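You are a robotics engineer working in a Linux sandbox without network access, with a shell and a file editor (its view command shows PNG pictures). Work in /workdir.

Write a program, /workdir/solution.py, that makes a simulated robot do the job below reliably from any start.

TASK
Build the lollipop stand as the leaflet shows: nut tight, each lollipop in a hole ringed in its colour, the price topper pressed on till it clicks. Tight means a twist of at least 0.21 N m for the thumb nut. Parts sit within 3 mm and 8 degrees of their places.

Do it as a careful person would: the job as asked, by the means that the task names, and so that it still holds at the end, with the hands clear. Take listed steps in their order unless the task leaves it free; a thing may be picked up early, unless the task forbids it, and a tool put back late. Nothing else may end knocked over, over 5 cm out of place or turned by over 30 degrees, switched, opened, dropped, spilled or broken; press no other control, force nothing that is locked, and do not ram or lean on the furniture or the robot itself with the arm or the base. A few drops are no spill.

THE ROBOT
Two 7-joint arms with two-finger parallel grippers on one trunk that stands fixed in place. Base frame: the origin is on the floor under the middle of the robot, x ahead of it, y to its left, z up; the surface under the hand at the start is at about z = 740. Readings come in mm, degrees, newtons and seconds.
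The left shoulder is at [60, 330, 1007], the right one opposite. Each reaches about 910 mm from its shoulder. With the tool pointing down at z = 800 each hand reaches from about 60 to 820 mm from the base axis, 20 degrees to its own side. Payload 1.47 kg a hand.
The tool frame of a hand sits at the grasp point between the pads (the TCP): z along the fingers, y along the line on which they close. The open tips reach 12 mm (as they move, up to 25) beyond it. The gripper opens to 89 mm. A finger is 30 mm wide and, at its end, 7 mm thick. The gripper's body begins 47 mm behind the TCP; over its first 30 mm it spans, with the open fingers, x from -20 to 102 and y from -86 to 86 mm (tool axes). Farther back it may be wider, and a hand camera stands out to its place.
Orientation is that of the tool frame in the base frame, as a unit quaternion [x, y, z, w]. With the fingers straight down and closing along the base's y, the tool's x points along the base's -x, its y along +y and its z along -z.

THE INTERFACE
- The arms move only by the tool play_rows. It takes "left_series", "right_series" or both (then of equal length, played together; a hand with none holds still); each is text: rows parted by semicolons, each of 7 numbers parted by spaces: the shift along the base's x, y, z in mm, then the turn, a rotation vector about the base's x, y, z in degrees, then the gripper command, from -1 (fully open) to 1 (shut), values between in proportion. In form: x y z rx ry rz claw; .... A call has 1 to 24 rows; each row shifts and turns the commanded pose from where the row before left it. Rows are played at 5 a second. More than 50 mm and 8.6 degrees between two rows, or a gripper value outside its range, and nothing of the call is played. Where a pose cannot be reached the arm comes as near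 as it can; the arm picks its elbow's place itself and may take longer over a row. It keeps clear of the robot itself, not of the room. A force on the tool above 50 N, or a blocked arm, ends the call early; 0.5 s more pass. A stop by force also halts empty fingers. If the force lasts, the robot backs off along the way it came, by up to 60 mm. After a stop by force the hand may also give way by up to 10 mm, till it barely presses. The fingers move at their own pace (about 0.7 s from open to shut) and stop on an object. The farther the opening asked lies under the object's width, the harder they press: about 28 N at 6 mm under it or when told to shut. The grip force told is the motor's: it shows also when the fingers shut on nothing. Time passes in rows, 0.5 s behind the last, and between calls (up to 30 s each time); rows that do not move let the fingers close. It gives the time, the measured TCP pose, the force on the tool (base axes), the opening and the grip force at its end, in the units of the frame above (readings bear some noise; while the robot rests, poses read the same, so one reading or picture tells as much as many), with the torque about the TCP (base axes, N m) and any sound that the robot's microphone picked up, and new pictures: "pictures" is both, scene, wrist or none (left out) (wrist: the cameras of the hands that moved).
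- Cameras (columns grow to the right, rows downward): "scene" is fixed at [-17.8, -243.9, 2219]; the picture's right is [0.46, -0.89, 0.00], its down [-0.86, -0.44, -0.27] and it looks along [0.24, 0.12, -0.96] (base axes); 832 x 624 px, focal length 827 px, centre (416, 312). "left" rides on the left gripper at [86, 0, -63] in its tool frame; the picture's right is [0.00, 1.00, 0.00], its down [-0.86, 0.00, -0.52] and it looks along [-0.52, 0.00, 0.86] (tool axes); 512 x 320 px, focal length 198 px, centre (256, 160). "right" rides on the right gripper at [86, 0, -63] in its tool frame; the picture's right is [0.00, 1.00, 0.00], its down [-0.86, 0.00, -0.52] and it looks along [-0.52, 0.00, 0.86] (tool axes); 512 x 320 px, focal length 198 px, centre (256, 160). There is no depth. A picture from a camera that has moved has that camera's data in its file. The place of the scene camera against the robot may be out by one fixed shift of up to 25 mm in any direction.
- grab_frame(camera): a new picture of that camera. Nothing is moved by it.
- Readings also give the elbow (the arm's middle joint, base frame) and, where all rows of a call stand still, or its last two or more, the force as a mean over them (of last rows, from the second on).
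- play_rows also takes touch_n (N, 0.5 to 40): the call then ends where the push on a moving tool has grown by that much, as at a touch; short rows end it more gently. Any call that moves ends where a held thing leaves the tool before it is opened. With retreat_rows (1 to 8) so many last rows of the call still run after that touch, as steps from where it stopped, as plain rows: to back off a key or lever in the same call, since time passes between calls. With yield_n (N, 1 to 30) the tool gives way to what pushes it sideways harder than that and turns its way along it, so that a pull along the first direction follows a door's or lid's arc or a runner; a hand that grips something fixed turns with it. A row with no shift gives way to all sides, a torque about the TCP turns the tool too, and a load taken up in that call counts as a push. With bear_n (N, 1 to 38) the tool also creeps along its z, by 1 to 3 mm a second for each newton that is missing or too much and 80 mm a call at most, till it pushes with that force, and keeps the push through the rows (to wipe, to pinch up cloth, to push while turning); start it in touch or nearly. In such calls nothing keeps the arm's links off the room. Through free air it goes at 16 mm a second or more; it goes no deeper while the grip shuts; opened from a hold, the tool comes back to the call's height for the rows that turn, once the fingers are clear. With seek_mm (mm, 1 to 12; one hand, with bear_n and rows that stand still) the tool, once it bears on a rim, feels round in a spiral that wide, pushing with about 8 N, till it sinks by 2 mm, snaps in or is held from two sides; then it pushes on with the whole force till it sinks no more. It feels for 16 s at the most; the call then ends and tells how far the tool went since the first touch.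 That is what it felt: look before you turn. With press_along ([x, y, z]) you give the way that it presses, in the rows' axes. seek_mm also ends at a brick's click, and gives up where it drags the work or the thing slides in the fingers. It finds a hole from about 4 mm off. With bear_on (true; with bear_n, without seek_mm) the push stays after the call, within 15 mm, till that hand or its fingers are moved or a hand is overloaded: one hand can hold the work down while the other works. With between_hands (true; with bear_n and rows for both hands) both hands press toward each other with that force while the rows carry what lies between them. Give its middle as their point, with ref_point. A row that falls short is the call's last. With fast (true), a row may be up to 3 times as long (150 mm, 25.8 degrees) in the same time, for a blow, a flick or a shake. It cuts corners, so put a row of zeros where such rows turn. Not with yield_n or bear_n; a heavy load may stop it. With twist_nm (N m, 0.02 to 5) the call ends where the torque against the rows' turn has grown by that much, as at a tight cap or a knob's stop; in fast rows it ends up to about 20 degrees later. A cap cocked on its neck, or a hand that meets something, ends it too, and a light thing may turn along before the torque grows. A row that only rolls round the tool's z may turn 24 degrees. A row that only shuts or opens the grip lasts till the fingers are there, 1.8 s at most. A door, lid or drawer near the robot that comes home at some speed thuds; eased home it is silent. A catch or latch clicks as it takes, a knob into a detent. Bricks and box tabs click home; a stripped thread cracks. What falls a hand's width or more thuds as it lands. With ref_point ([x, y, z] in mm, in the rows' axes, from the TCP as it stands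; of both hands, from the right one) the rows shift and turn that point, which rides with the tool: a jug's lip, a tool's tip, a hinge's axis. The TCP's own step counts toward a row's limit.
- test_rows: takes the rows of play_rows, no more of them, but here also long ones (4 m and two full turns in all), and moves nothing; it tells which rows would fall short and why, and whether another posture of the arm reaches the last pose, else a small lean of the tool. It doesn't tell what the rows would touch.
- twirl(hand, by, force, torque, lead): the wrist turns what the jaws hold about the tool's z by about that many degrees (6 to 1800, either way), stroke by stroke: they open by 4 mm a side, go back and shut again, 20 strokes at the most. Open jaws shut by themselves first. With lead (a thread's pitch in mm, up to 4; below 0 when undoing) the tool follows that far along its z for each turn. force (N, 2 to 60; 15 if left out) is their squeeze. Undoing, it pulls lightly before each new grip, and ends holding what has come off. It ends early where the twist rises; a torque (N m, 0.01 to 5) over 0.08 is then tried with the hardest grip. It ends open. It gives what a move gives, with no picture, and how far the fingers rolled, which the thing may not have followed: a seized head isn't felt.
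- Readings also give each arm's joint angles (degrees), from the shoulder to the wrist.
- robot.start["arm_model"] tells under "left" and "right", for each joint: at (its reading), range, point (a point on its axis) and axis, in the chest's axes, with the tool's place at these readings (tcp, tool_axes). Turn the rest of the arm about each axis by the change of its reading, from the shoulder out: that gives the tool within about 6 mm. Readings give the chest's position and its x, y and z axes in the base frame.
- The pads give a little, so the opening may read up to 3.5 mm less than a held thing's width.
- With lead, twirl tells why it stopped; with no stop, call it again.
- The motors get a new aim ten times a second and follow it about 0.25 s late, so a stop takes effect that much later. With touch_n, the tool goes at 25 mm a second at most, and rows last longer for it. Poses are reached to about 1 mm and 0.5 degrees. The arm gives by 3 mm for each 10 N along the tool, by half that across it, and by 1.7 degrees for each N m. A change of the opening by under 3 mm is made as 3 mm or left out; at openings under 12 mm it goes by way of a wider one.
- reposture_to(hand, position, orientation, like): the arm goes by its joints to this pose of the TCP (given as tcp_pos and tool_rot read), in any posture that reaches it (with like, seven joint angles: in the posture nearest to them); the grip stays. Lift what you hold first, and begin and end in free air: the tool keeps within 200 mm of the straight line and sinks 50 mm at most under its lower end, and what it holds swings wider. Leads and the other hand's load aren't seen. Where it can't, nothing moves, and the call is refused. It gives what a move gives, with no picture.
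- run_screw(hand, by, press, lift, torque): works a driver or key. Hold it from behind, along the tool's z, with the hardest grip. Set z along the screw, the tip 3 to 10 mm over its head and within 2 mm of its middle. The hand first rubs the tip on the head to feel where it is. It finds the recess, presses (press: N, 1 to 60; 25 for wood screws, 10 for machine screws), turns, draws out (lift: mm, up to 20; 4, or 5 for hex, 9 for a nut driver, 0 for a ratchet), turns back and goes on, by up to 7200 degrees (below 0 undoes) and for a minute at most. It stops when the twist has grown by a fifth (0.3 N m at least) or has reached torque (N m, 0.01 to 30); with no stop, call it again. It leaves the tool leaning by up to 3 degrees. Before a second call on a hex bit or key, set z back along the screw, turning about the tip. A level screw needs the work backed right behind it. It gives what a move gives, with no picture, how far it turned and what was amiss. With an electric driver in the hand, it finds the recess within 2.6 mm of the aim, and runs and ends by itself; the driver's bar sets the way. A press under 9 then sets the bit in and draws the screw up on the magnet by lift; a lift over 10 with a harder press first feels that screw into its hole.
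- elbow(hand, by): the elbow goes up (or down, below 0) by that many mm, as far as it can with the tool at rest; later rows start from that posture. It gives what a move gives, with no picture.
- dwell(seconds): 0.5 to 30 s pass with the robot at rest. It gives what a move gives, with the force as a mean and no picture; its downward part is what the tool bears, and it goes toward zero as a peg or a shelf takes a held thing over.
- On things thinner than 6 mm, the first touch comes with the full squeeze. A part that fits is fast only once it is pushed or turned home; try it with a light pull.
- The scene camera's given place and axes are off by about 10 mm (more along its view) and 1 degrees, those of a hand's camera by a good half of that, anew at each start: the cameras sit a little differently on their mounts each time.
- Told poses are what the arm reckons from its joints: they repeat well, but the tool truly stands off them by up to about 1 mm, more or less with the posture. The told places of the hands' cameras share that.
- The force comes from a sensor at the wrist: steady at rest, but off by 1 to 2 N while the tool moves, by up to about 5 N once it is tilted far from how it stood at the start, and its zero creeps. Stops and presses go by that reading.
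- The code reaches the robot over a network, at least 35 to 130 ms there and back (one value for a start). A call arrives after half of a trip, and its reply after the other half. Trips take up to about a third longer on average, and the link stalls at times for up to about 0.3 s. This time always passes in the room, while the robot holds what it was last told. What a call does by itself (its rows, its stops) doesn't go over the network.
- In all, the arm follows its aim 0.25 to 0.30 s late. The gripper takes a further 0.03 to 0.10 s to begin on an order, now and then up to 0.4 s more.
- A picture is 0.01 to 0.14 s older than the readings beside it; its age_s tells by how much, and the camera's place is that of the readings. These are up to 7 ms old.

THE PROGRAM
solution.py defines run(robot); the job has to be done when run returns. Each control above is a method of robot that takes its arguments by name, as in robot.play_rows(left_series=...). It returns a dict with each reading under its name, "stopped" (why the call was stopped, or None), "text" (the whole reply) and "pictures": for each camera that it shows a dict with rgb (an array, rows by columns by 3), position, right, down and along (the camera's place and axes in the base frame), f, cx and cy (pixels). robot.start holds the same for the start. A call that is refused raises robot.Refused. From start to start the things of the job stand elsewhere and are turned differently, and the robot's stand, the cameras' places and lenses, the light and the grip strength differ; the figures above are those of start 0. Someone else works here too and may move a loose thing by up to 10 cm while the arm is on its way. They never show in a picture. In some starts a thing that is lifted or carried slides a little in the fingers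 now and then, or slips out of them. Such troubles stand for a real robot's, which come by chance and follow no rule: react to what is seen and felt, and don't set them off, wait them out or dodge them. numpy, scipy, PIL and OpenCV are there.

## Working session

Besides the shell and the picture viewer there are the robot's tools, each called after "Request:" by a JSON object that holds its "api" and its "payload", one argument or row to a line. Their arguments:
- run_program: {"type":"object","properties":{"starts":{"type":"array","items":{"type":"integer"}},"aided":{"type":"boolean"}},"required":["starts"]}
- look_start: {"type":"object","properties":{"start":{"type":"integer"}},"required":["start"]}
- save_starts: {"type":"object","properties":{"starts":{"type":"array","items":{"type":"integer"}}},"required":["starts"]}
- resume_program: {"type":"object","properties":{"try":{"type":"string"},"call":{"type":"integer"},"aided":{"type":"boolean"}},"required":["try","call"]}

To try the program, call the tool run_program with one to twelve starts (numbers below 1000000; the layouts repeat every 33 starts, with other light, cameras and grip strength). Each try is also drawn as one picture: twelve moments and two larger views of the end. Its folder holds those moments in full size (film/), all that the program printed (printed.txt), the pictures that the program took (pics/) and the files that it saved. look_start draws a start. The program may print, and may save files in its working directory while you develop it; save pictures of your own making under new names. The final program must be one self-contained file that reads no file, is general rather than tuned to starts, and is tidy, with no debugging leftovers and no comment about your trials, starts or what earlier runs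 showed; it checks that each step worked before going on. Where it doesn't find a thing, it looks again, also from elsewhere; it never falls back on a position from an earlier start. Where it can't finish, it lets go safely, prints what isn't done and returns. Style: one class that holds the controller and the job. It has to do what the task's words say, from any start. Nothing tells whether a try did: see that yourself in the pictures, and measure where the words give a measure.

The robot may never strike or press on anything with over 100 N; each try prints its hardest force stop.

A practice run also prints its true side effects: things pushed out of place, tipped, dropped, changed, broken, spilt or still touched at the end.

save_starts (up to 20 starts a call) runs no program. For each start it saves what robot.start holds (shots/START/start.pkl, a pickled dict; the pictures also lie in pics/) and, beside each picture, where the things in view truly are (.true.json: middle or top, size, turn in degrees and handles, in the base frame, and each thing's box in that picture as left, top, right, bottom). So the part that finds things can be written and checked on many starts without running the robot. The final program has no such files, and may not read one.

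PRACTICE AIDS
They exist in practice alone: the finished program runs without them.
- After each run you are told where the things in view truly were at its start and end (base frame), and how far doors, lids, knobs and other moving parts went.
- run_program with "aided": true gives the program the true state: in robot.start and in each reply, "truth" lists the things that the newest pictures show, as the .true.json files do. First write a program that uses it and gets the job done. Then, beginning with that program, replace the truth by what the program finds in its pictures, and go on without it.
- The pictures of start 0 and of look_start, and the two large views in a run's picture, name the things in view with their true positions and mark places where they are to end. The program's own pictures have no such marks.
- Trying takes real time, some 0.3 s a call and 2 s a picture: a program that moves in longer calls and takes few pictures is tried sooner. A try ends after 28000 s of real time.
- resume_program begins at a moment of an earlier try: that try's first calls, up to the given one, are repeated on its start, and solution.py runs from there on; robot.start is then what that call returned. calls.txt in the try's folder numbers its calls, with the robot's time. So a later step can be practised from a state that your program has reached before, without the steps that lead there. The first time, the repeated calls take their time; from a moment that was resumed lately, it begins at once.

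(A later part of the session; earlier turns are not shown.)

View /workdir/tmp/a.png

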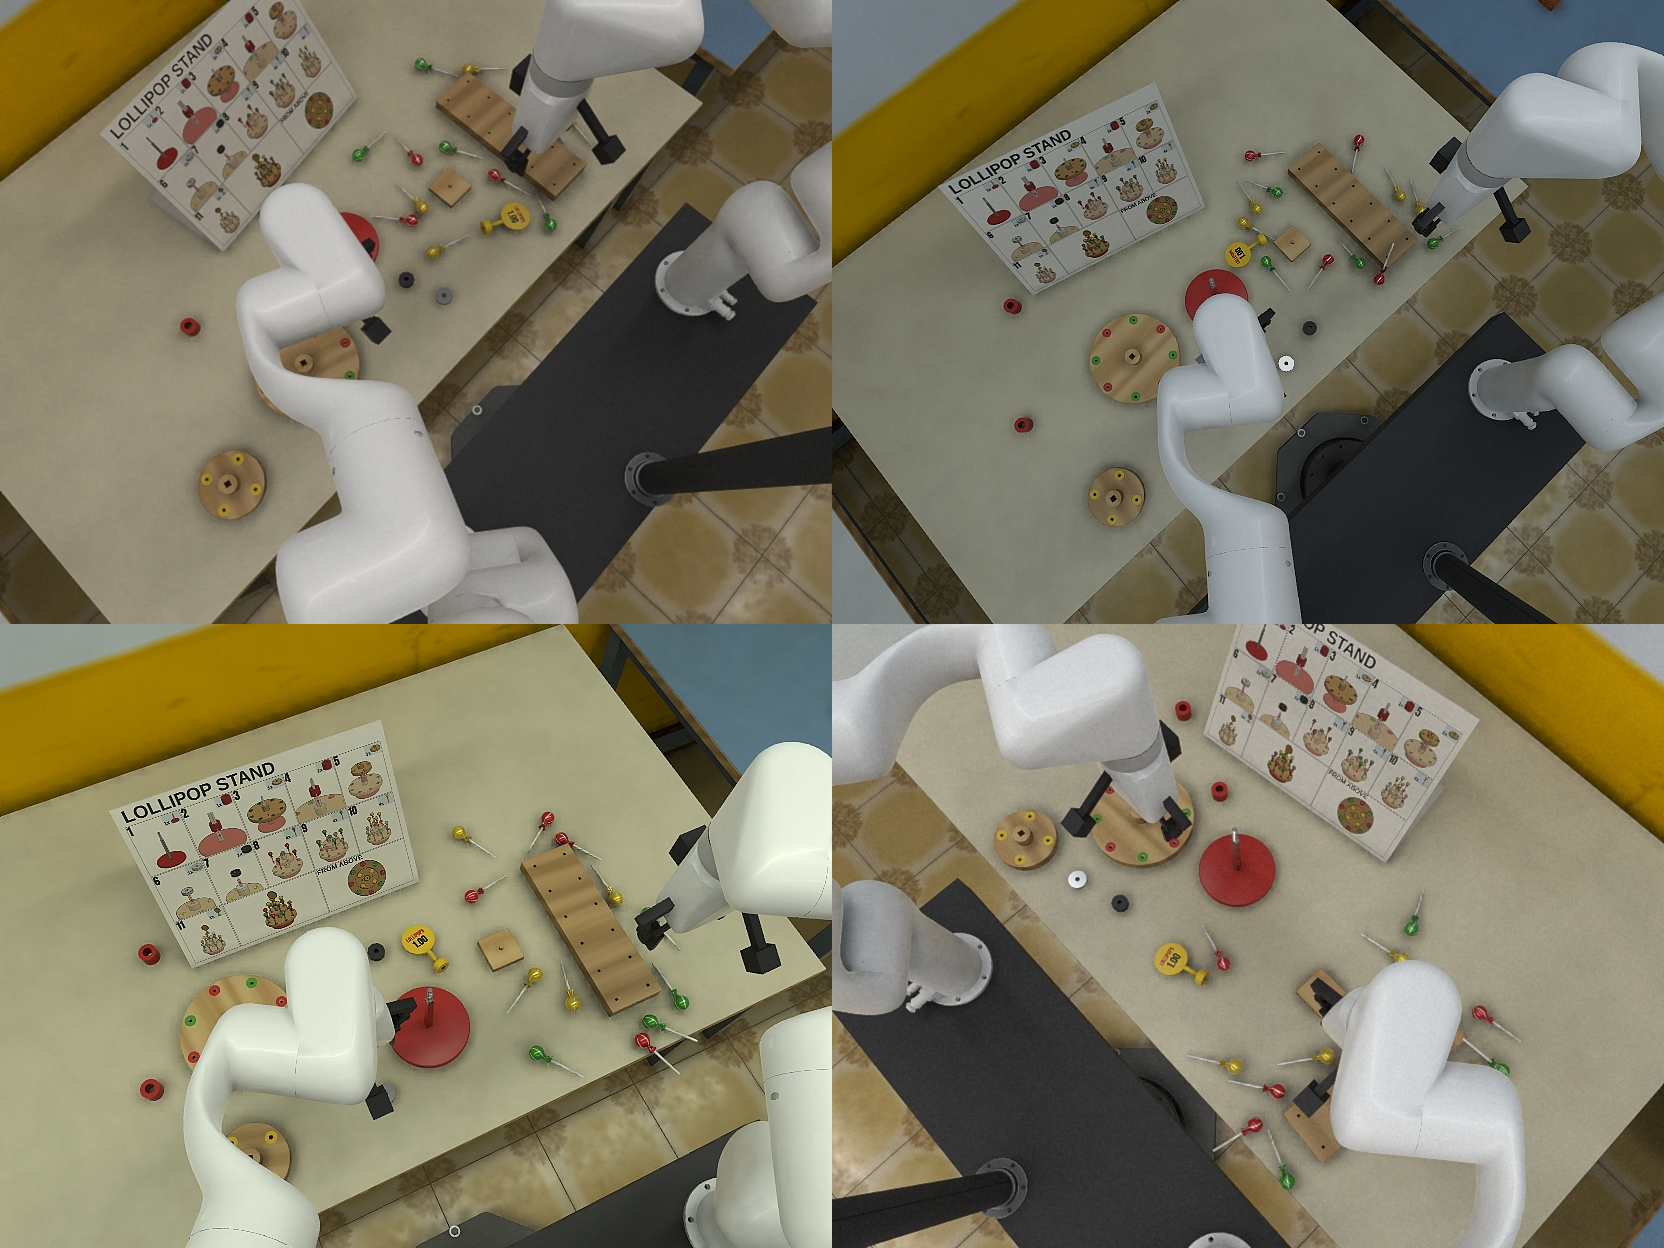

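View /workdir/tmp/b.png

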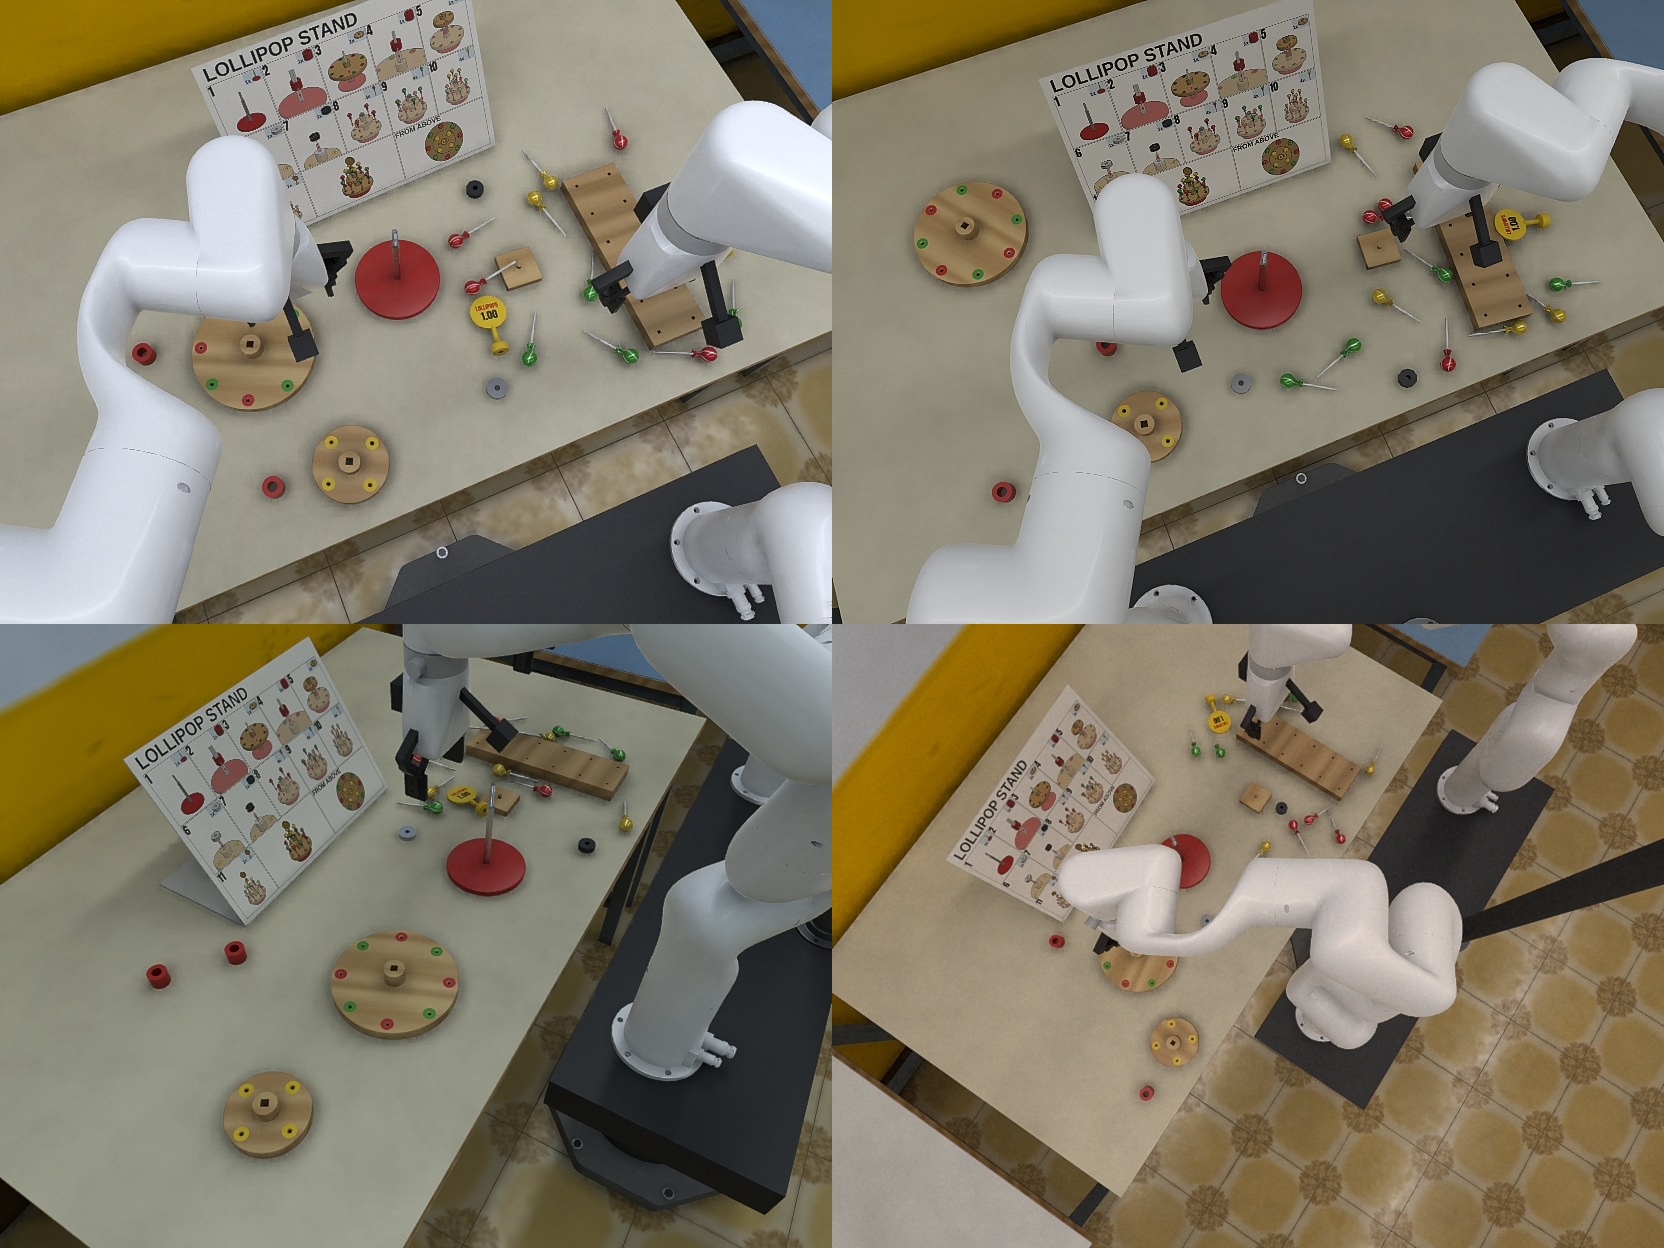

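Request:
{"api": "save_starts", "payload": {
  "starts": [12,13,14,15,16,17,18,19,20,21,22,23,24,25,26,27,28,29,30,31]
}}

```text
shots/12: start.pkl, pics/000_scene.true.json, pics/000_right.true.json, pics/000_left.true.json
shots/13: start.pkl, pics/000_scene.true.json, pics/000_right.true.json, pics/000_left.true.json
shots/14: start.pkl, pics/000_scene.true.json, pics/000_right.true.json, pics/000_left.true.json
shots/15: start.pkl, pics/000_scene.true.json, pics/000_right.true.json, pics/000_left.true.json
shots/16: start.pkl, pics/000_scene.true.json, pics/000_right.true.json, pics/000_left.true.json
shots/17: start.pkl, pics/000_scene.true.json, pics/000_right.true.json, pics/000_left.true.json
shots/18: start.pkl, pics/000_scene.true.json, pics/000_right.true.json, pics/000_left.true.json
shots/19: start.pkl, pics/000_scene.true.json, pics/000_right.true.json, pics/000_left.true.json
shots/20: start.pkl, pics/000_scene.true.json, pics/000_right.true.json, pics/000_left.true.json
shots/21: start.pkl, pics/000_scene.true.json, pics/000_right.true.json, pics/000_left.true.json
shots/22: start.pkl, pics/000_scene.true.json, pics/000_right.true.json, pics/000_left.true.json
shots/23: start.pkl, pics/000_scene.true.json, pics/000_right.true.json, pics/000_left.true.json
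shots/24: start.pkl, pics/000_scene.true.json, pics/000_right.true.json, pics/000_left.true.json
shots/25: start.pkl, pics/000_scene.true.json, pics/000_right.true.json, pics/000_left.true.json
shots/26: start.pkl, pics/000_scene.true.json, pics/000_right.true.json, pics/000_left.true.json
shots/27: start.pkl, pics/000_scene.true.json, pics/000_right.true.json, pics/000_left.true.json
shots/28: start.pkl, pics/000_scene.true.json, pics/000_right.true.json, pics/000_left.true.json
shots/29: start.pkl, pics/000_scene.true.json, pics/000_right.true.json, pics/000_left.true.json
shots/30: start.pkl, pics/000_scene.true.json, pics/000_right.true.json, pics/000_left.true.json
shots/31: start.pkl, pics/000_scene.true.json, pics/000_right.true.json, pics/000_left.true.json
```

Request:
{"api": "save_starts", "payload": {
  "starts": [32,33,34,35,36]
}}

```text
shots/32: start.pkl, pics/000_scene.true.json, pics/000_right.true.json, pics/000_left.true.json
shots/33: start.pkl, pics/000_scene.true.json, pics/000_right.true.json, pics/000_left.true.json
shots/34: start.pkl, pics/000_scene.true.json, pics/000_right.true.json, pics/000_left.true.json
shots/35: start.pkl, pics/000_scene.true.json, pics/000_right.true.json, pics/000_left.true.json
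shots/36: start.pkl, pics/000_scene.true.json, pics/000_right.true.json, pics/000_left.true.json
```

```bash
cd /workdir; python3 - <<'E'
import pickle,json
import numpy as np
for s in range(37):
    d=pickle.load(open(f'shots/{s}/start.pkl','rb'))
    p=d['pictures']
    T={}
    for c in ('scene','left','right'):
        for x in json.load(open(f'shots/{s}/pics/000_{c}.true.json'))['things']:
            T[(x['name'],tuple(x['centre']))]=x
    t=list(T.values())
    sh={'stand foot':'F','large tier':'L','small tier':'S','spacer':'sp','collar':'c'}
    L=np.array([x['centre'] for x in t if 'lolli' in x['name'] and 'block' not in x['name']])
    print(s,len(t),' '.join('%s(%d,%d)'%(sh.get(x['name'],x['name']),*x['centre'][:2])+('' if x['tilt']==0 else 't%d'%x['tilt']) for x in t if 'lolli' not in x['name']),'| lolli',L.min(0),L.max(0),sorted(int(x['tilt']) for x in t if 'lolli' in x['name'] and x['tilt']!=83), 'cam',np.round(p['scene']['position']).astype(int))
E
```

```text
0 16 F(470,-52) L(512,197) S(522,471) sp(688,376) sp(437,363) c(356,278) | lolli [ 317. -458.  748.] [735.   4. 751.] [87] cam [ -18 -244 2219]
1 16 F(470,50) L(445,305) S(411,514) sp(610,329) sp(610,67) c(539,441) | lolli [ 294. -460.  748.] [ 629. -100.  769.] [75] cam [   86 -1241  1267]
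2 16 F(579,56) L(460,265) S(404,490) sp(614,250) sp(665,359) c(373,-1) | lolli [ 350. -421.  748.] [717. -50. 748.] [] cam [ 156  289 1862]
3 16 F(597,-23) L(618,186) S(431,391) sp(879,308) sp(666,442) c(397,-40) | lolli [ 366. -507.  748.] [ 776. -157.  768.] [117] cam [ 362   85 1873]
4 16 F(509,-61) L(629,220) S(427,266) sp(594,374) sp(819,317) c(438,47) | lolli [ 314. -501.  741.] [ 759. -220.  748.] [71, 81] cam [ 220   91 1822]
5 16 F(531,128) L(475,319) S(297,431) sp(677,431) sp(612,259) c(315,310) | lolli [ 220. -389.  742.] [702.  52. 759.] [73, 101] cam [ 244 -215 1859]
6 16 F(610,-72) L(583,175) S(365,100) sp(376,214) sp(642,333) c(386,-144) | lolli [ 325. -549.  748.] [ 729. -209.  755.] [94] cam [ 198   81 1823]
7 16 F(495,8) L(770,426) S(351,261) sp(498,277) sp(337,496) c(360,98) | lolli [ 284. -485.  748.] [697.  -2. 748.] [] cam [ 148  175 1900]
8 16 F(421,141) L(423,432) S(451,690) sp(731,603) sp(662,510) c(583,134) | lolli [ 261. -304.  748.] [652.  59. 762.] [105] cam [  91  920 1541]
9 16 F(541,204) L(500,444) S(312,571) sp(678,530) sp(301,699) c(408,294) | lolli [ 275. -314.  748.] [697. 150. 748.] [] cam [ 212  414 1900]
10 16 F(470,150) L(451,374) S(408,631) sp(594,286) sp(643,455) c(346,142) | lolli [ 240. -364.  748.] [730.  61. 748.] [] cam [ 203   65 1894]
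11 16 F(434,199) L(498,527) S(271,452) sp(555,702) sp(570,327) c(606,140) | lolli [ 333. -329.  748.] [685.  85. 748.] [] cam [-107 -401 1545]
12 16 F(569,62) L(574,278) S(767,401) sp(644,469) sp(674,548) c(362,70) | lolli [ 405. -481.  748.] [675. -34. 754.] [86, 92] cam [ 253  232 1876]
13 16 F(593,-77) L(545,179) S(794,295) sp(366,239) sp(606,421) c(435,330) | lolli [ 290. -546.  746.] [747. -95. 748.] [79] cam [ 269  114 1877]
14 16 F(488,81) L(521,403) S(385,633) sp(752,440) sp(306,283) c(561,250) | lolli [ 244. -348.  748.] [686.  46. 748.] [] cam [  51  178 1856]
15 16 F(497,-27) L(592,197) S(644,424) sp(813,365) sp(387,347) c(365,82) | lolli [ 391. -471.  748.] [753. -64. 748.] [] cam [ 344  155 1858]
16 16 F(521,18) L(508,256) S(449,443) sp(664,384) sp(669,327) c(375,56) | lolli [ 250. -567.  748.] [ 633. -104.  767.] [70, 82, 111] cam [ 192 -140 1903]
17 16 F(431,121) L(624,253) S(608,471) sp(785,430) sp(418,456) c(371,295) | lolli [ 372. -406.  748.] [716.   7. 748.] [] cam [ 291  258 1858]
18 16 F(546,236) L(540,435) S(354,351) sp(365,687) sp(766,414) c(403,107) | lolli [ 291. -279.  748.] [703.  75. 759.] [95, 101] cam [ 223  -74 1855]
19 16 F(499,187) L(583,396) S(450,707) sp(672,533) sp(428,561) c(405,411) | lolli [ 288. -261.  748.] [697. 111. 748.] [82] cam [  54  526 2225]
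20 16 F(408,-49) L(525,236) S(418,531) sp(671,369) sp(676,246) c(300,146) | lolli [ 246. -522.  748.] [ 705. -152.  748.] [] cam [  64  850 1440]
21 16 F(419,106) L(453,399) S(363,595) sp(593,474) sp(604,362) c(620,253) | lolli [ 291. -326.  748.] [711. -27. 748.] [] cam [  71   49 2248]
22 16 F(504,84) L(550,312) S(334,404) sp(378,570) sp(462,499) c(354,187) | lolli [ 248. -434.  748.] [657. -42. 748.] [] cam [ 250  736 1636]
23 16 F(437,184) L(577,389) S(432,626) sp(356,417) sp(702,294) c(651,536) | lolli [ 309. -338.  748.] [732.  50. 748.] [] cam [  83    8 2189]
24 16 F(553,66) L(579,293) S(393,452) sp(437,189) sp(573,452) c(358,217) | lolli [ 284. -427.  748.] [747. -39. 767.] [115] cam [ 203  703 1527]
25 16 F(508,79) L(677,674) S(461,503) sp(401,404) sp(647,390) c(397,222) | lolli [ 291. -357.  748.] [686. 134. 755.] [94] cam [ 261  996 1498]
26 16 F(394,3) L(552,213) S(353,456) sp(566,480) sp(364,184) c(614,374) | lolli [ 228. -484.  744.] [ 714. -112.  764.] [76, 104, 109] cam [ 250 -925 1893]
27 16 F(569,110) L(499,326) S(340,579) sp(572,484) sp(680,412) c(425,101) | lolli [ 263. -405.  741.] [688.  -8. 748.] [70] cam [ 250  201 1923]
28 16 F(418,129) L(546,421) S(333,396) sp(427,707) sp(517,704) c(443,559) | lolli [ 255. -312.  748.] [652.  71. 748.] [] cam [ 250  241 1886]
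29 16 F(521,117) L(708,526) S(483,425) sp(566,580) sp(509,271) c(806,314) | lolli [ 462. -431.  748.] [757. -50. 767.] [70] cam [ 334  229 1904]
30 16 F(455,46) L(471,295) S(468,566) sp(745,410) sp(569,503) c(479,-63) | lolli [ 309. -465.  748.] [691.   6. 748.] [] cam [ 184  193 1873]
31 16 F(530,203) L(553,421) S(348,521) sp(610,690) sp(394,636) c(321,252) | lolli [ 234. -287.  745.] [662. 138. 748.] [78] cam [  48  220 2276]
32 16 F(598,192) L(650,502) S(447,713) sp(491,343) sp(470,247) c(407,373) | lolli [ 370. -292.  748.] [793.  77. 768.] [116] cam [ 103  491 2205]
33 16 F(470,-52) L(512,197) S(522,471) sp(688,376) sp(437,363) c(356,278) | lolli [ 317. -458.  748.] [735.   4. 751.] [87] cam [ 161  192 1918]
34 16 F(470,50) L(445,305) S(411,514) sp(610,329) sp(610,67) c(539,441) | lolli [ 294. -460.  748.] [ 629. -100.  769.] [75] cam [ 166  105 1911]
35 16 F(579,56) L(460,265) S(404,490) sp(614,250) sp(665,358) c(373,-1) | lolli [ 350. -421.  748.] [717. -50. 748.] [] cam [ 173  236 1879]
36 16 F(597,-23) L(618,186) S(431,391) sp(879,308) sp(666,442) c(397,-40) | lolli [ 366. -507.  748.] [ 776. -157.  768.] [117] cam [ 216  103 2201]
```

```bash
cd /workdir; mkdir -p dev; cat > dev/base.py <<'E'
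import numpy as np, time, pickle, os
from scipy.spatial.transform import Rotation as Rot
DOWN=np.diag([-1.,1,-1])
def Rz(a): return Rot.from_euler('z',a,degrees=True).as_matrix()
def Ry(a): return Rot.from_euler('y',a,degrees=True).as_matrix()
def Rx(a): return Rot.from_euler('x',a,degrees=True).as_matrix()
def unit(v): v=np.array(v,float); return v/np.linalg.norm(v)
class B:
    def __init__(s,robot):
        s.r=robot; s.st=dict(robot.start); s.grip={'left':-1,'right':-1}; s.n=0
    def upd(s,r):
        s.st.update(r); return r
    def pose(s,h): return np.array(s.st[h+'_tcp_pos'],float),Rot.from_quat(s.st[h+'_tool_rot']).as_matrix()
    def move(s,h,p=None,R=None,g=None,step=45,ang=8,extra=0,**kw):
        p0,R0=s.pose(h)
        p=p0 if p is None else np.array(p,float); R=R0 if R is None else R
        if g is not None: s.grip[h]=g
        d=p-p0; w=Rot.from_matrix(R@R0.T).as_rotvec(degrees=True)
        n=max(1,int(np.ceil(max(np.linalg.norm(d)/step,np.linalg.norm(w)/ang))))
        rows=['%.3f %.3f %.3f %.3f %.3f %.3f %.3f'%(*(d/n),*(w/n),s.grip[h])]*n+['0 0 0 0 0 0 %.3f'%s.grip[h]]*extra
        while rows:
            r=s.upd(s.r.play_rows(**{h+'_series':';'.join(rows[:24])},**kw)); rows=rows[24:]
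            if r['stopped']: print('stopped',r['stopped']); break
        return r
    def look(s,h,cam,target,roll_ref=(1,0,0)):
        # put camera at cam looking at target; image 'down' toward roll_ref
        al=unit(np.array(target)-np.array(cam)); ri=unit(np.cross(np.array(roll_ref,float),al)); dn=np.cross(al,ri)
        Ct=np.array([[0,1,0],[-0.857,0,-0.515],[-0.515,0,0.857]]).T
        R=np.array([ri,dn,al]).T@np.linalg.inv(Ct); R=Rot.from_matrix(R).as_matrix()
        p=np.array(cam)-R@np.array([86,0,-63.])
        return p,R
    def snap(s,h):
        r=s.upd(s.r.grab_frame(camera=h)); return r['pictures'][h]
E
cat > solution.py <<'E'
import sys, os
sys.path.insert(0,'/workdir/dev')
print(os.getcwd(), os.path.exists('/workdir/dev/base.py'))
from base import *
def run(robot):
    b=B(robot)
    print([m for m in dir(robot) if not m.startswith('_')])
    h='left'
    def view(p,R,h='left'):
        r=b.move(h,p,R); print(np.round(p),r[h+'_tcp_pos'],r['stopped']); b.snap(h)
    r=b.move('right',[350,-500,1080],DOWN); print(r['text']); print(r.keys())
    r=b.move('left',[450,30,1080],DOWN)
    view([600,0,980],Ry(-25)@DOWN)
    view([650,-90,930],Ry(-25)@DOWN)
    view([650,0,930],Ry(-25)@DOWN)
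    view([650,90,930],Ry(-25)@DOWN)
    view([630,90,860],Ry(-25)@DOWN)
    view([630,-90,860],Ry(-25)@DOWN)
    view([550,-52,980],DOWN)
    view([440,-52,935],DOWN)
    view([440,-52,980],DOWN)
    view([500,197,980],DOWN)
    view([500,197,820],DOWN)
    view([510,471,820],DOWN)
    view([430,363,800],DOWN)
    view([350,278,790],DOWN)
    view([350,140,790],DOWN)
    b.move('left',[350,300,1000],DOWN)
    b.snap('scene')
    h='right'
    view([500,-300,950],DOWN,h)
    view([500,-200,820],DOWN,h)
    view([361,-241,800],DOWN,h)
    view([317,-380,800],DOWN,h)
    r=robot.test_rows(right_series='0 0 100 0 0 0 -1; 600 0 0 0 0 0 -1'); print(r)
E
```

```text
(no output)
```

Request:
{"api": "run_program", "payload": {
  "starts": [0],
  "aided": true
}}

```text
start 0: the program ran to its end; ended at 42 s after 43 calls; force stops 0; side effects: none; picture: runs/005_start0/film.png
truly, at the start (base frame, mm): stand foot middle [470.0, -52.0, 828.0], turned 165.0 degrees; large tier middle [512.0, 197.0, 761.0], turned -73.0 degrees; small tier middle [522.0, 471.0, 759.0], turned 68.0 degrees; spacer middle [688.0, 376.0, 751.0], turned 69.0 degrees; spacer middle [437.0, 363.0, 751.0], turned -77.0 degrees; collar middle [356.0, 278.0, 744.0], turned 1.0 degrees; red lollipop middle [489.0, -458.0, 748.0], turned -156.0 degrees; red lollipop middle [361.0, -241.0, 748.0], turned 159.0 degrees; red lollipop middle [599.0, -170.0, 748.0], turned -14.0 degrees; red lollipop middle [735.0, -308.0, 748.0], turned -131.0 degrees; green lollipop middle [461.0, -234.0, 748.0], turned -168.0 degrees; green lollipop middle [537.0, -255.0, 748.0], turned -101.0 degrees; green lollipop middle [317.0, -412.0, 751.0], turned 23.0 degrees; green lollipop middle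 [623.0, 4.0, 748.0], turned 178.0 degrees; yellow lollipop middle [325.0, -32.0, 748.0], turned -126.0 degrees; yellow lollipop middle [583.0, -423.0, 748.0], turned -104.0 degrees
truly, at the end (base frame, mm): stand foot middle [470.0, -52.0, 828.0], turned 165.0 degrees; large tier middle [512.0, 197.0, 761.0], turned -73.0 degrees; small tier middle [522.0, 471.0, 759.0], turned 68.0 degrees; spacer middle [688.0, 376.0, 751.0], turned 69.0 degrees; spacer middle [437.0, 363.0, 751.0], turned -77.0 degrees; collar middle [356.0, 278.0, 744.0], turned 1.0 degrees; red lollipop middle [489.0, -458.0, 748.0], turned -156.0 degrees; red lollipop middle [361.0, -241.0, 748.0], turned 159.0 degrees; red lollipop middle [599.0, -170.0, 748.0], turned -14.0 degrees; red lollipop middle [735.0, -308.0, 748.0], turned -131.0 degrees; green lollipop middle [461.0, -234.0, 748.0], turned -168.0 degrees; green lollipop middle [537.0, -255.0, 748.0], turned -101.0 degrees; green lollipop middle [317.0, -412.0, 751.0], turned 23.0 degrees; green lollipop middle [623.0, 4.0, 748.0], turned 178.0 degrees; yellow lollipop middle [325.0, -32.0, 748.0], turned -126.0 degrees; yellow lollipop middle [583.0, -423.0, 748.0], turned -104.0 degrees
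rom here)', 'right hand would fall short': 'row 2 (row 2: joint 1 at its end (1 is at the shoulder); short by 149.0 mm and 0.0 degrees; no clear posture reaches the last pose from here)', 'truth': [{'name': 'stand foot', 'centre': [470.0, -52.0, 828.0], 'size': [136.0, 136.0, 176.0], 'yaw': 165.0, 'tilt': 0, 'foot_top_z': [740.0, 916.0]}, {'name': 'large tier', 'centre': [512.0, 197.0, 761.0], 'size': [184.0, 184.0, 42.0], 'yaw': -73.0, 'tilt': 0, 'foot_top_z': [740.0, 782.0]}, {'name': 'small tier', 'centre': [522.0, 471.0, 759.0], 'size': [112.0, 112.0, 38.0], 'yaw': 68.0, 'tilt': 0, 'foot_top_z': [740.0, 778.0]}, {'name': 'spacer', 'centre': [688.0, 376.0, 751.0], 'size': [30.0, 30.0, 22.0], 'yaw': 69.0, 'tilt': 0, 'foot_top_z': [740.0, 762.0]}, {'name': 'spacer', 'centre': [437.0, 363.0, 751.0], 'size': [30.0, 30.0, 22.0], 'yaw': -77.0, 'tilt': 0, 'foot_top_z': [740.0, 762.0]}, {'name': 'collar', 'centre': [356.0, 278.0, 744.0], 'size': [32.0, 32.0, 9.0], 'yaw': 1.0, 'tilt': 0, 'foot_top_z': [740.0, 749.0]}, {'name': 'red lollipop', 'centre': [489.0, -458.0, 748.0], 'size': [25.0, 25.0, 95.0], 'yaw': -156.0, 'tilt': 83, 'foot_top_z': [729.0, 767.0]}, {'name': 'red lollipop', 'centre': [361.0, -241.0, 748.0], 'size': [25.0, 25.0, 95.0], 'yaw': 159.0, 'tilt': 83, 'foot_top_z': [729.0, 767.0]}, {'name': 'red lollipop', 'centre': [599.0, -170.0, 748.0], 'size': [25.0, 25.0, 95.0], 'yaw': -14.0, 'tilt': 83, 'foot_top_z': [729.0, 767.0]}, {'name': 'red lollipop', 'centre': [735.0, -308.0, 748.0], 'size': [25.0, 25.0, 95.0], 'yaw': -131.0, 'tilt': 83, 'foot_top_z': [729.0, 767.0]}, {'name': 'green lollipop', 'centre': [461.0, -234.0, 748.0], 'size': [25.0, 25.0, 95.0], 'yaw': -168.0, 'tilt': 83, 'foot_top_z': [729.0, 767.0]}, {'name': 'green lollipop', 'centre': [537.0, -255.0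, 748.0], 'size': [25.0, 25.0, 95.0], 'yaw': -101.0, 'tilt': 83, 'foot_top_z': [729.0, 767.0]}, {'name': 'green lollipop', 'centre': [317.0, -412.0, 751.0], 'size': [25.0, 25.0, 95.0], 'yaw': 23.0, 'tilt': 87, 'foot_top_z': [736.0, 766.0]}, {'name': 'green lollipop', 'centre': [623.0, 4.0, 748.0], 'size': [25.0, 25.0, 95.0], 'yaw': 178.0, 'tilt': 83, 'foot_top_z': [729.0, 767.0]}, {'name': 'yellow lollipop', 'centre': [325.0, -32.0, 748.0], 'size': [25.0, 25.0, 95.0], 'yaw': -126.0, 'tilt': 83, 'foot_top_z': [727.0, 769.0]}, {'name': 'yellow lollipop', 'centre': [583.0, -423.0, 748.0], 'size': [25.0, 25.0, 95.0], 'yaw': -104.0, 'tilt': 83, 'foot_top_z': [729.0, 767.0]}], 'pictures': {}}
```

```bash
cd /workdir; ls runs/005_start0 runs/005_start0/pics | tr '\n' ' '; cut -c1-300 runs/005_start0/printed.txt | head -70; head -5 runs/005_start0/calls.txt | cut -c1-200
```

```text
runs/005_start0: calls.txt film film.png pics printed.txt solution.py  runs/005_start0/pics: 000_left.json 000_left.png 000_right.json 000_right.png 000_scene.json 000_scene.png 004_left.json 004_left.png 007_left.json 007_left.png 009_left.json 009_left.png 011_left.json 011_left.png 014_left.json 014_left.png 016_left.json 016_left.png 019_left.json 019_left.png 021_left.json 021_left.png 023_left.json 023_left.png 026_left.json 026_left.png 028_left.json 028_left.png 030_left.json 030_left.png 033_left.json 033_left.png 035_left.json 035_left.png 037_left.json 037_left.png 040_scene.json 040_scene.png 042_right.json 042_right.png 044_right.json 044_right.png 047_right.json 047_right.png 049_right.json 049_right.png /workdir/runs/005_start0 True
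['Refused', 'start']
t: 1.2
left_tcp_pos: [391.0, 28.0, 1078.6]
left_tool_rot: [-0.002, 1.0, 0.0, 0.0]
left_ft_force: [0.0, 0.0, 0.2]
left_moment: [0.0, 0.0, 0.01]
left_finger_gap: 88.8
left_gripper_force: 0.0
left_joint angles: [37.2, -6.0, 4.9, 105.3, 0.5, 80.8, -137.9]
left_elbow: [74.1, 313.9, 1304.0]
right_tcp_pos: [349.6, -500.7, 1079.7]
right_tool_rot: [-0.001, 1.0, 0.001, -0.001]
right_ft_force: [0.1, 0.2, -0.4]
right_moment: [-0.05, 0.02, 0.0]
right_finger_gap: 88.8
right_gripper_force: 0.0
right_joint angles: [-64.2, -31.1, 24.9, 124.0, 12.6, 85.0, 136.3]
right_elbow: [31.9, -221.2, 1282.1]
right joints allow a turn about the tool's z of: [100.0, -360.0]
chest position: [0.0, 0.0, 1007.0]
chest axes: [[1.0, 0.0, 0.0], [0.0, 1.0, 0.0001], [0.0, -0.0001, 1.0]]
dict_keys(['stopped', 'text', 't', 'left_tcp_pos', 'left_tool_rot', 'left_ft_force', 'left_moment', 'left_finger_gap', 'left_gripper_force', 'left_joint angles', 'left_elbow', 'right_tcp_pos', 'right_tool_rot', 'right_ft_force', 'right_moment', 'right_finger_gap', 'right_gripper_force', 'right_joint
[600   0 980] [598.4, -1.0, 979.9] None
[650 -90 930] [651.1, -89.1, 930.7] None
[650   0 930] [650.4, -1.4, 928.4] None
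[650  90 930] [649.1, 90.8, 930.6] None
[630  90 860] [630.6, 90.5, 860.3] None
[630 -90 860] [629.9, -88.7, 858.9] None
[550 -52 980] [550.4, -53.4, 979.6] None
[440 -52 935] [439.8, -51.5, 935.7] None
[440 -52 980] [439.1, -52.1, 980.2] None
[500 197 980] [500.4, 197.9, 980.4] None
[500 197 820] [500.2, 196.0, 819.8] None
[510 471 820] [510.2, 469.6, 819.3] None
[430 363 800] [430.5, 364.6, 800.5] None
[350 278 790] [350.3, 277.6, 790.2] None
[350 140 790] [350.3, 140.5, 790.0] None
[ 500 -300  950] [499.4, -301.0, 950.2] None
[ 500 -200  820] [499.5, -201.1, 820.1] None
[ 361 -241  800] [361.8, -239.7, 801.0] None
[ 317 -380  800] [317.9, -379.5, 799.4] None
{'stopped': None, 'text': 'right hand would fall short: row 2 (row 2: joint 1 at its end (1 is at the shoulder); short by 149.0 mm and 0.0 degrees; no clear posture reaches the last pose from here)', 'right hand would fall short': 'row 2 (row 2: joint 1 at its end (1 is at the shoulder); short by 14
1 1.2 s play_rows
2 2.3 s play_rows
3 3.9 s play_rows
4 4.0 s grab_frame
5 6.0 s play_rows
```

```bash
cd /workdir; python3 - <<'E'
from PIL import Image
P='runs/005_start0/pics/'
M=Image.new('RGB',(2048,1280))
for k,n in enumerate(['007','009','011','014']):
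    i=Image.open(P+n+'_left.png').rotate(180).resize((1024,640),Image.LANCZOS)
    M.paste(i,((k%2)*1024,(k//2)*640))
M.save('tmp/a.png')
E
```

```text
(no output)
```

View /workdir/tmp/a.png

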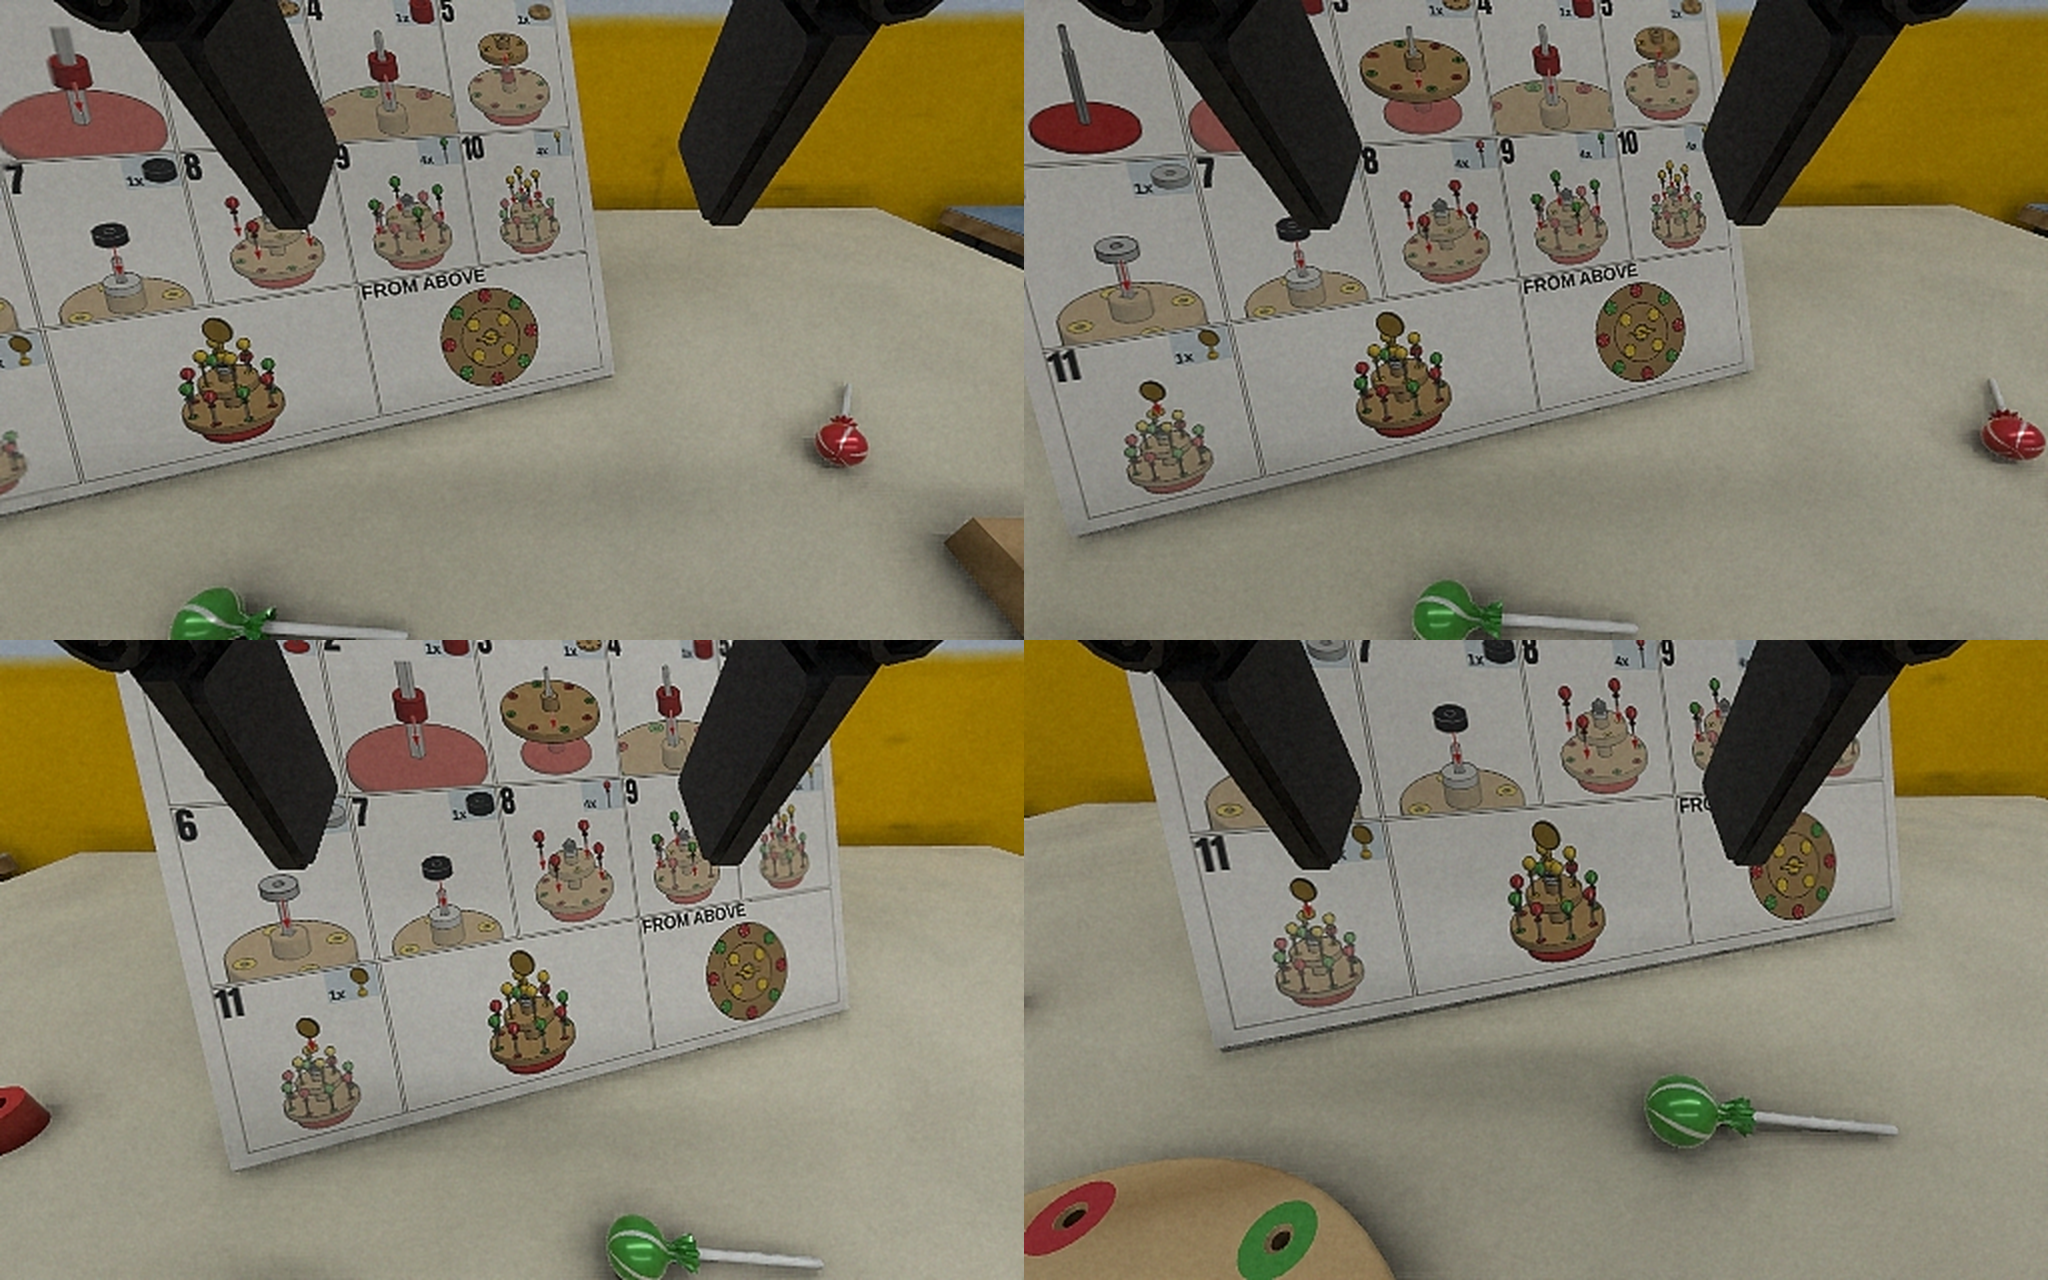

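```bash
cd /workdir; cat > tmp/m.py <<'E'
import sys,glob
from PIL import Image, ImageDraw
# usage: m.py run scale cols n1 n2 ...
run=glob.glob('runs/%s*'%sys.argv[1])[0]; sc=float(sys.argv[2]); cols=int(sys.argv[3]); ns=sys.argv[4:]
fs=[f for n in ns for f in sorted(glob.glob(run+'/pics/%03d_*.png'%int(n)))]
w,h=int(512*sc),int(320*sc)
M=Image.new('RGB',(w*cols,h*((len(fs)+cols-1)//cols)))
for k,f in enumerate(fs):
    i=Image.open(f).convert('RGB').resize((w,h),Image.LANCZOS); ImageDraw.Draw(i).text((3,3),f.split('/')[-1],fill=(255,0,255))
    M.paste(i,((k%cols)*w,(k//cols)*h))
M.save('tmp/a.png')
E
python3 tmp/m.py 005 1.9 2 21 28 30 33 35 37; cp tmp/a.png tmp/b.png;  python3 tmp/m.py 005 1.9 2 42 44 47 49
```

```text
(no output)
```

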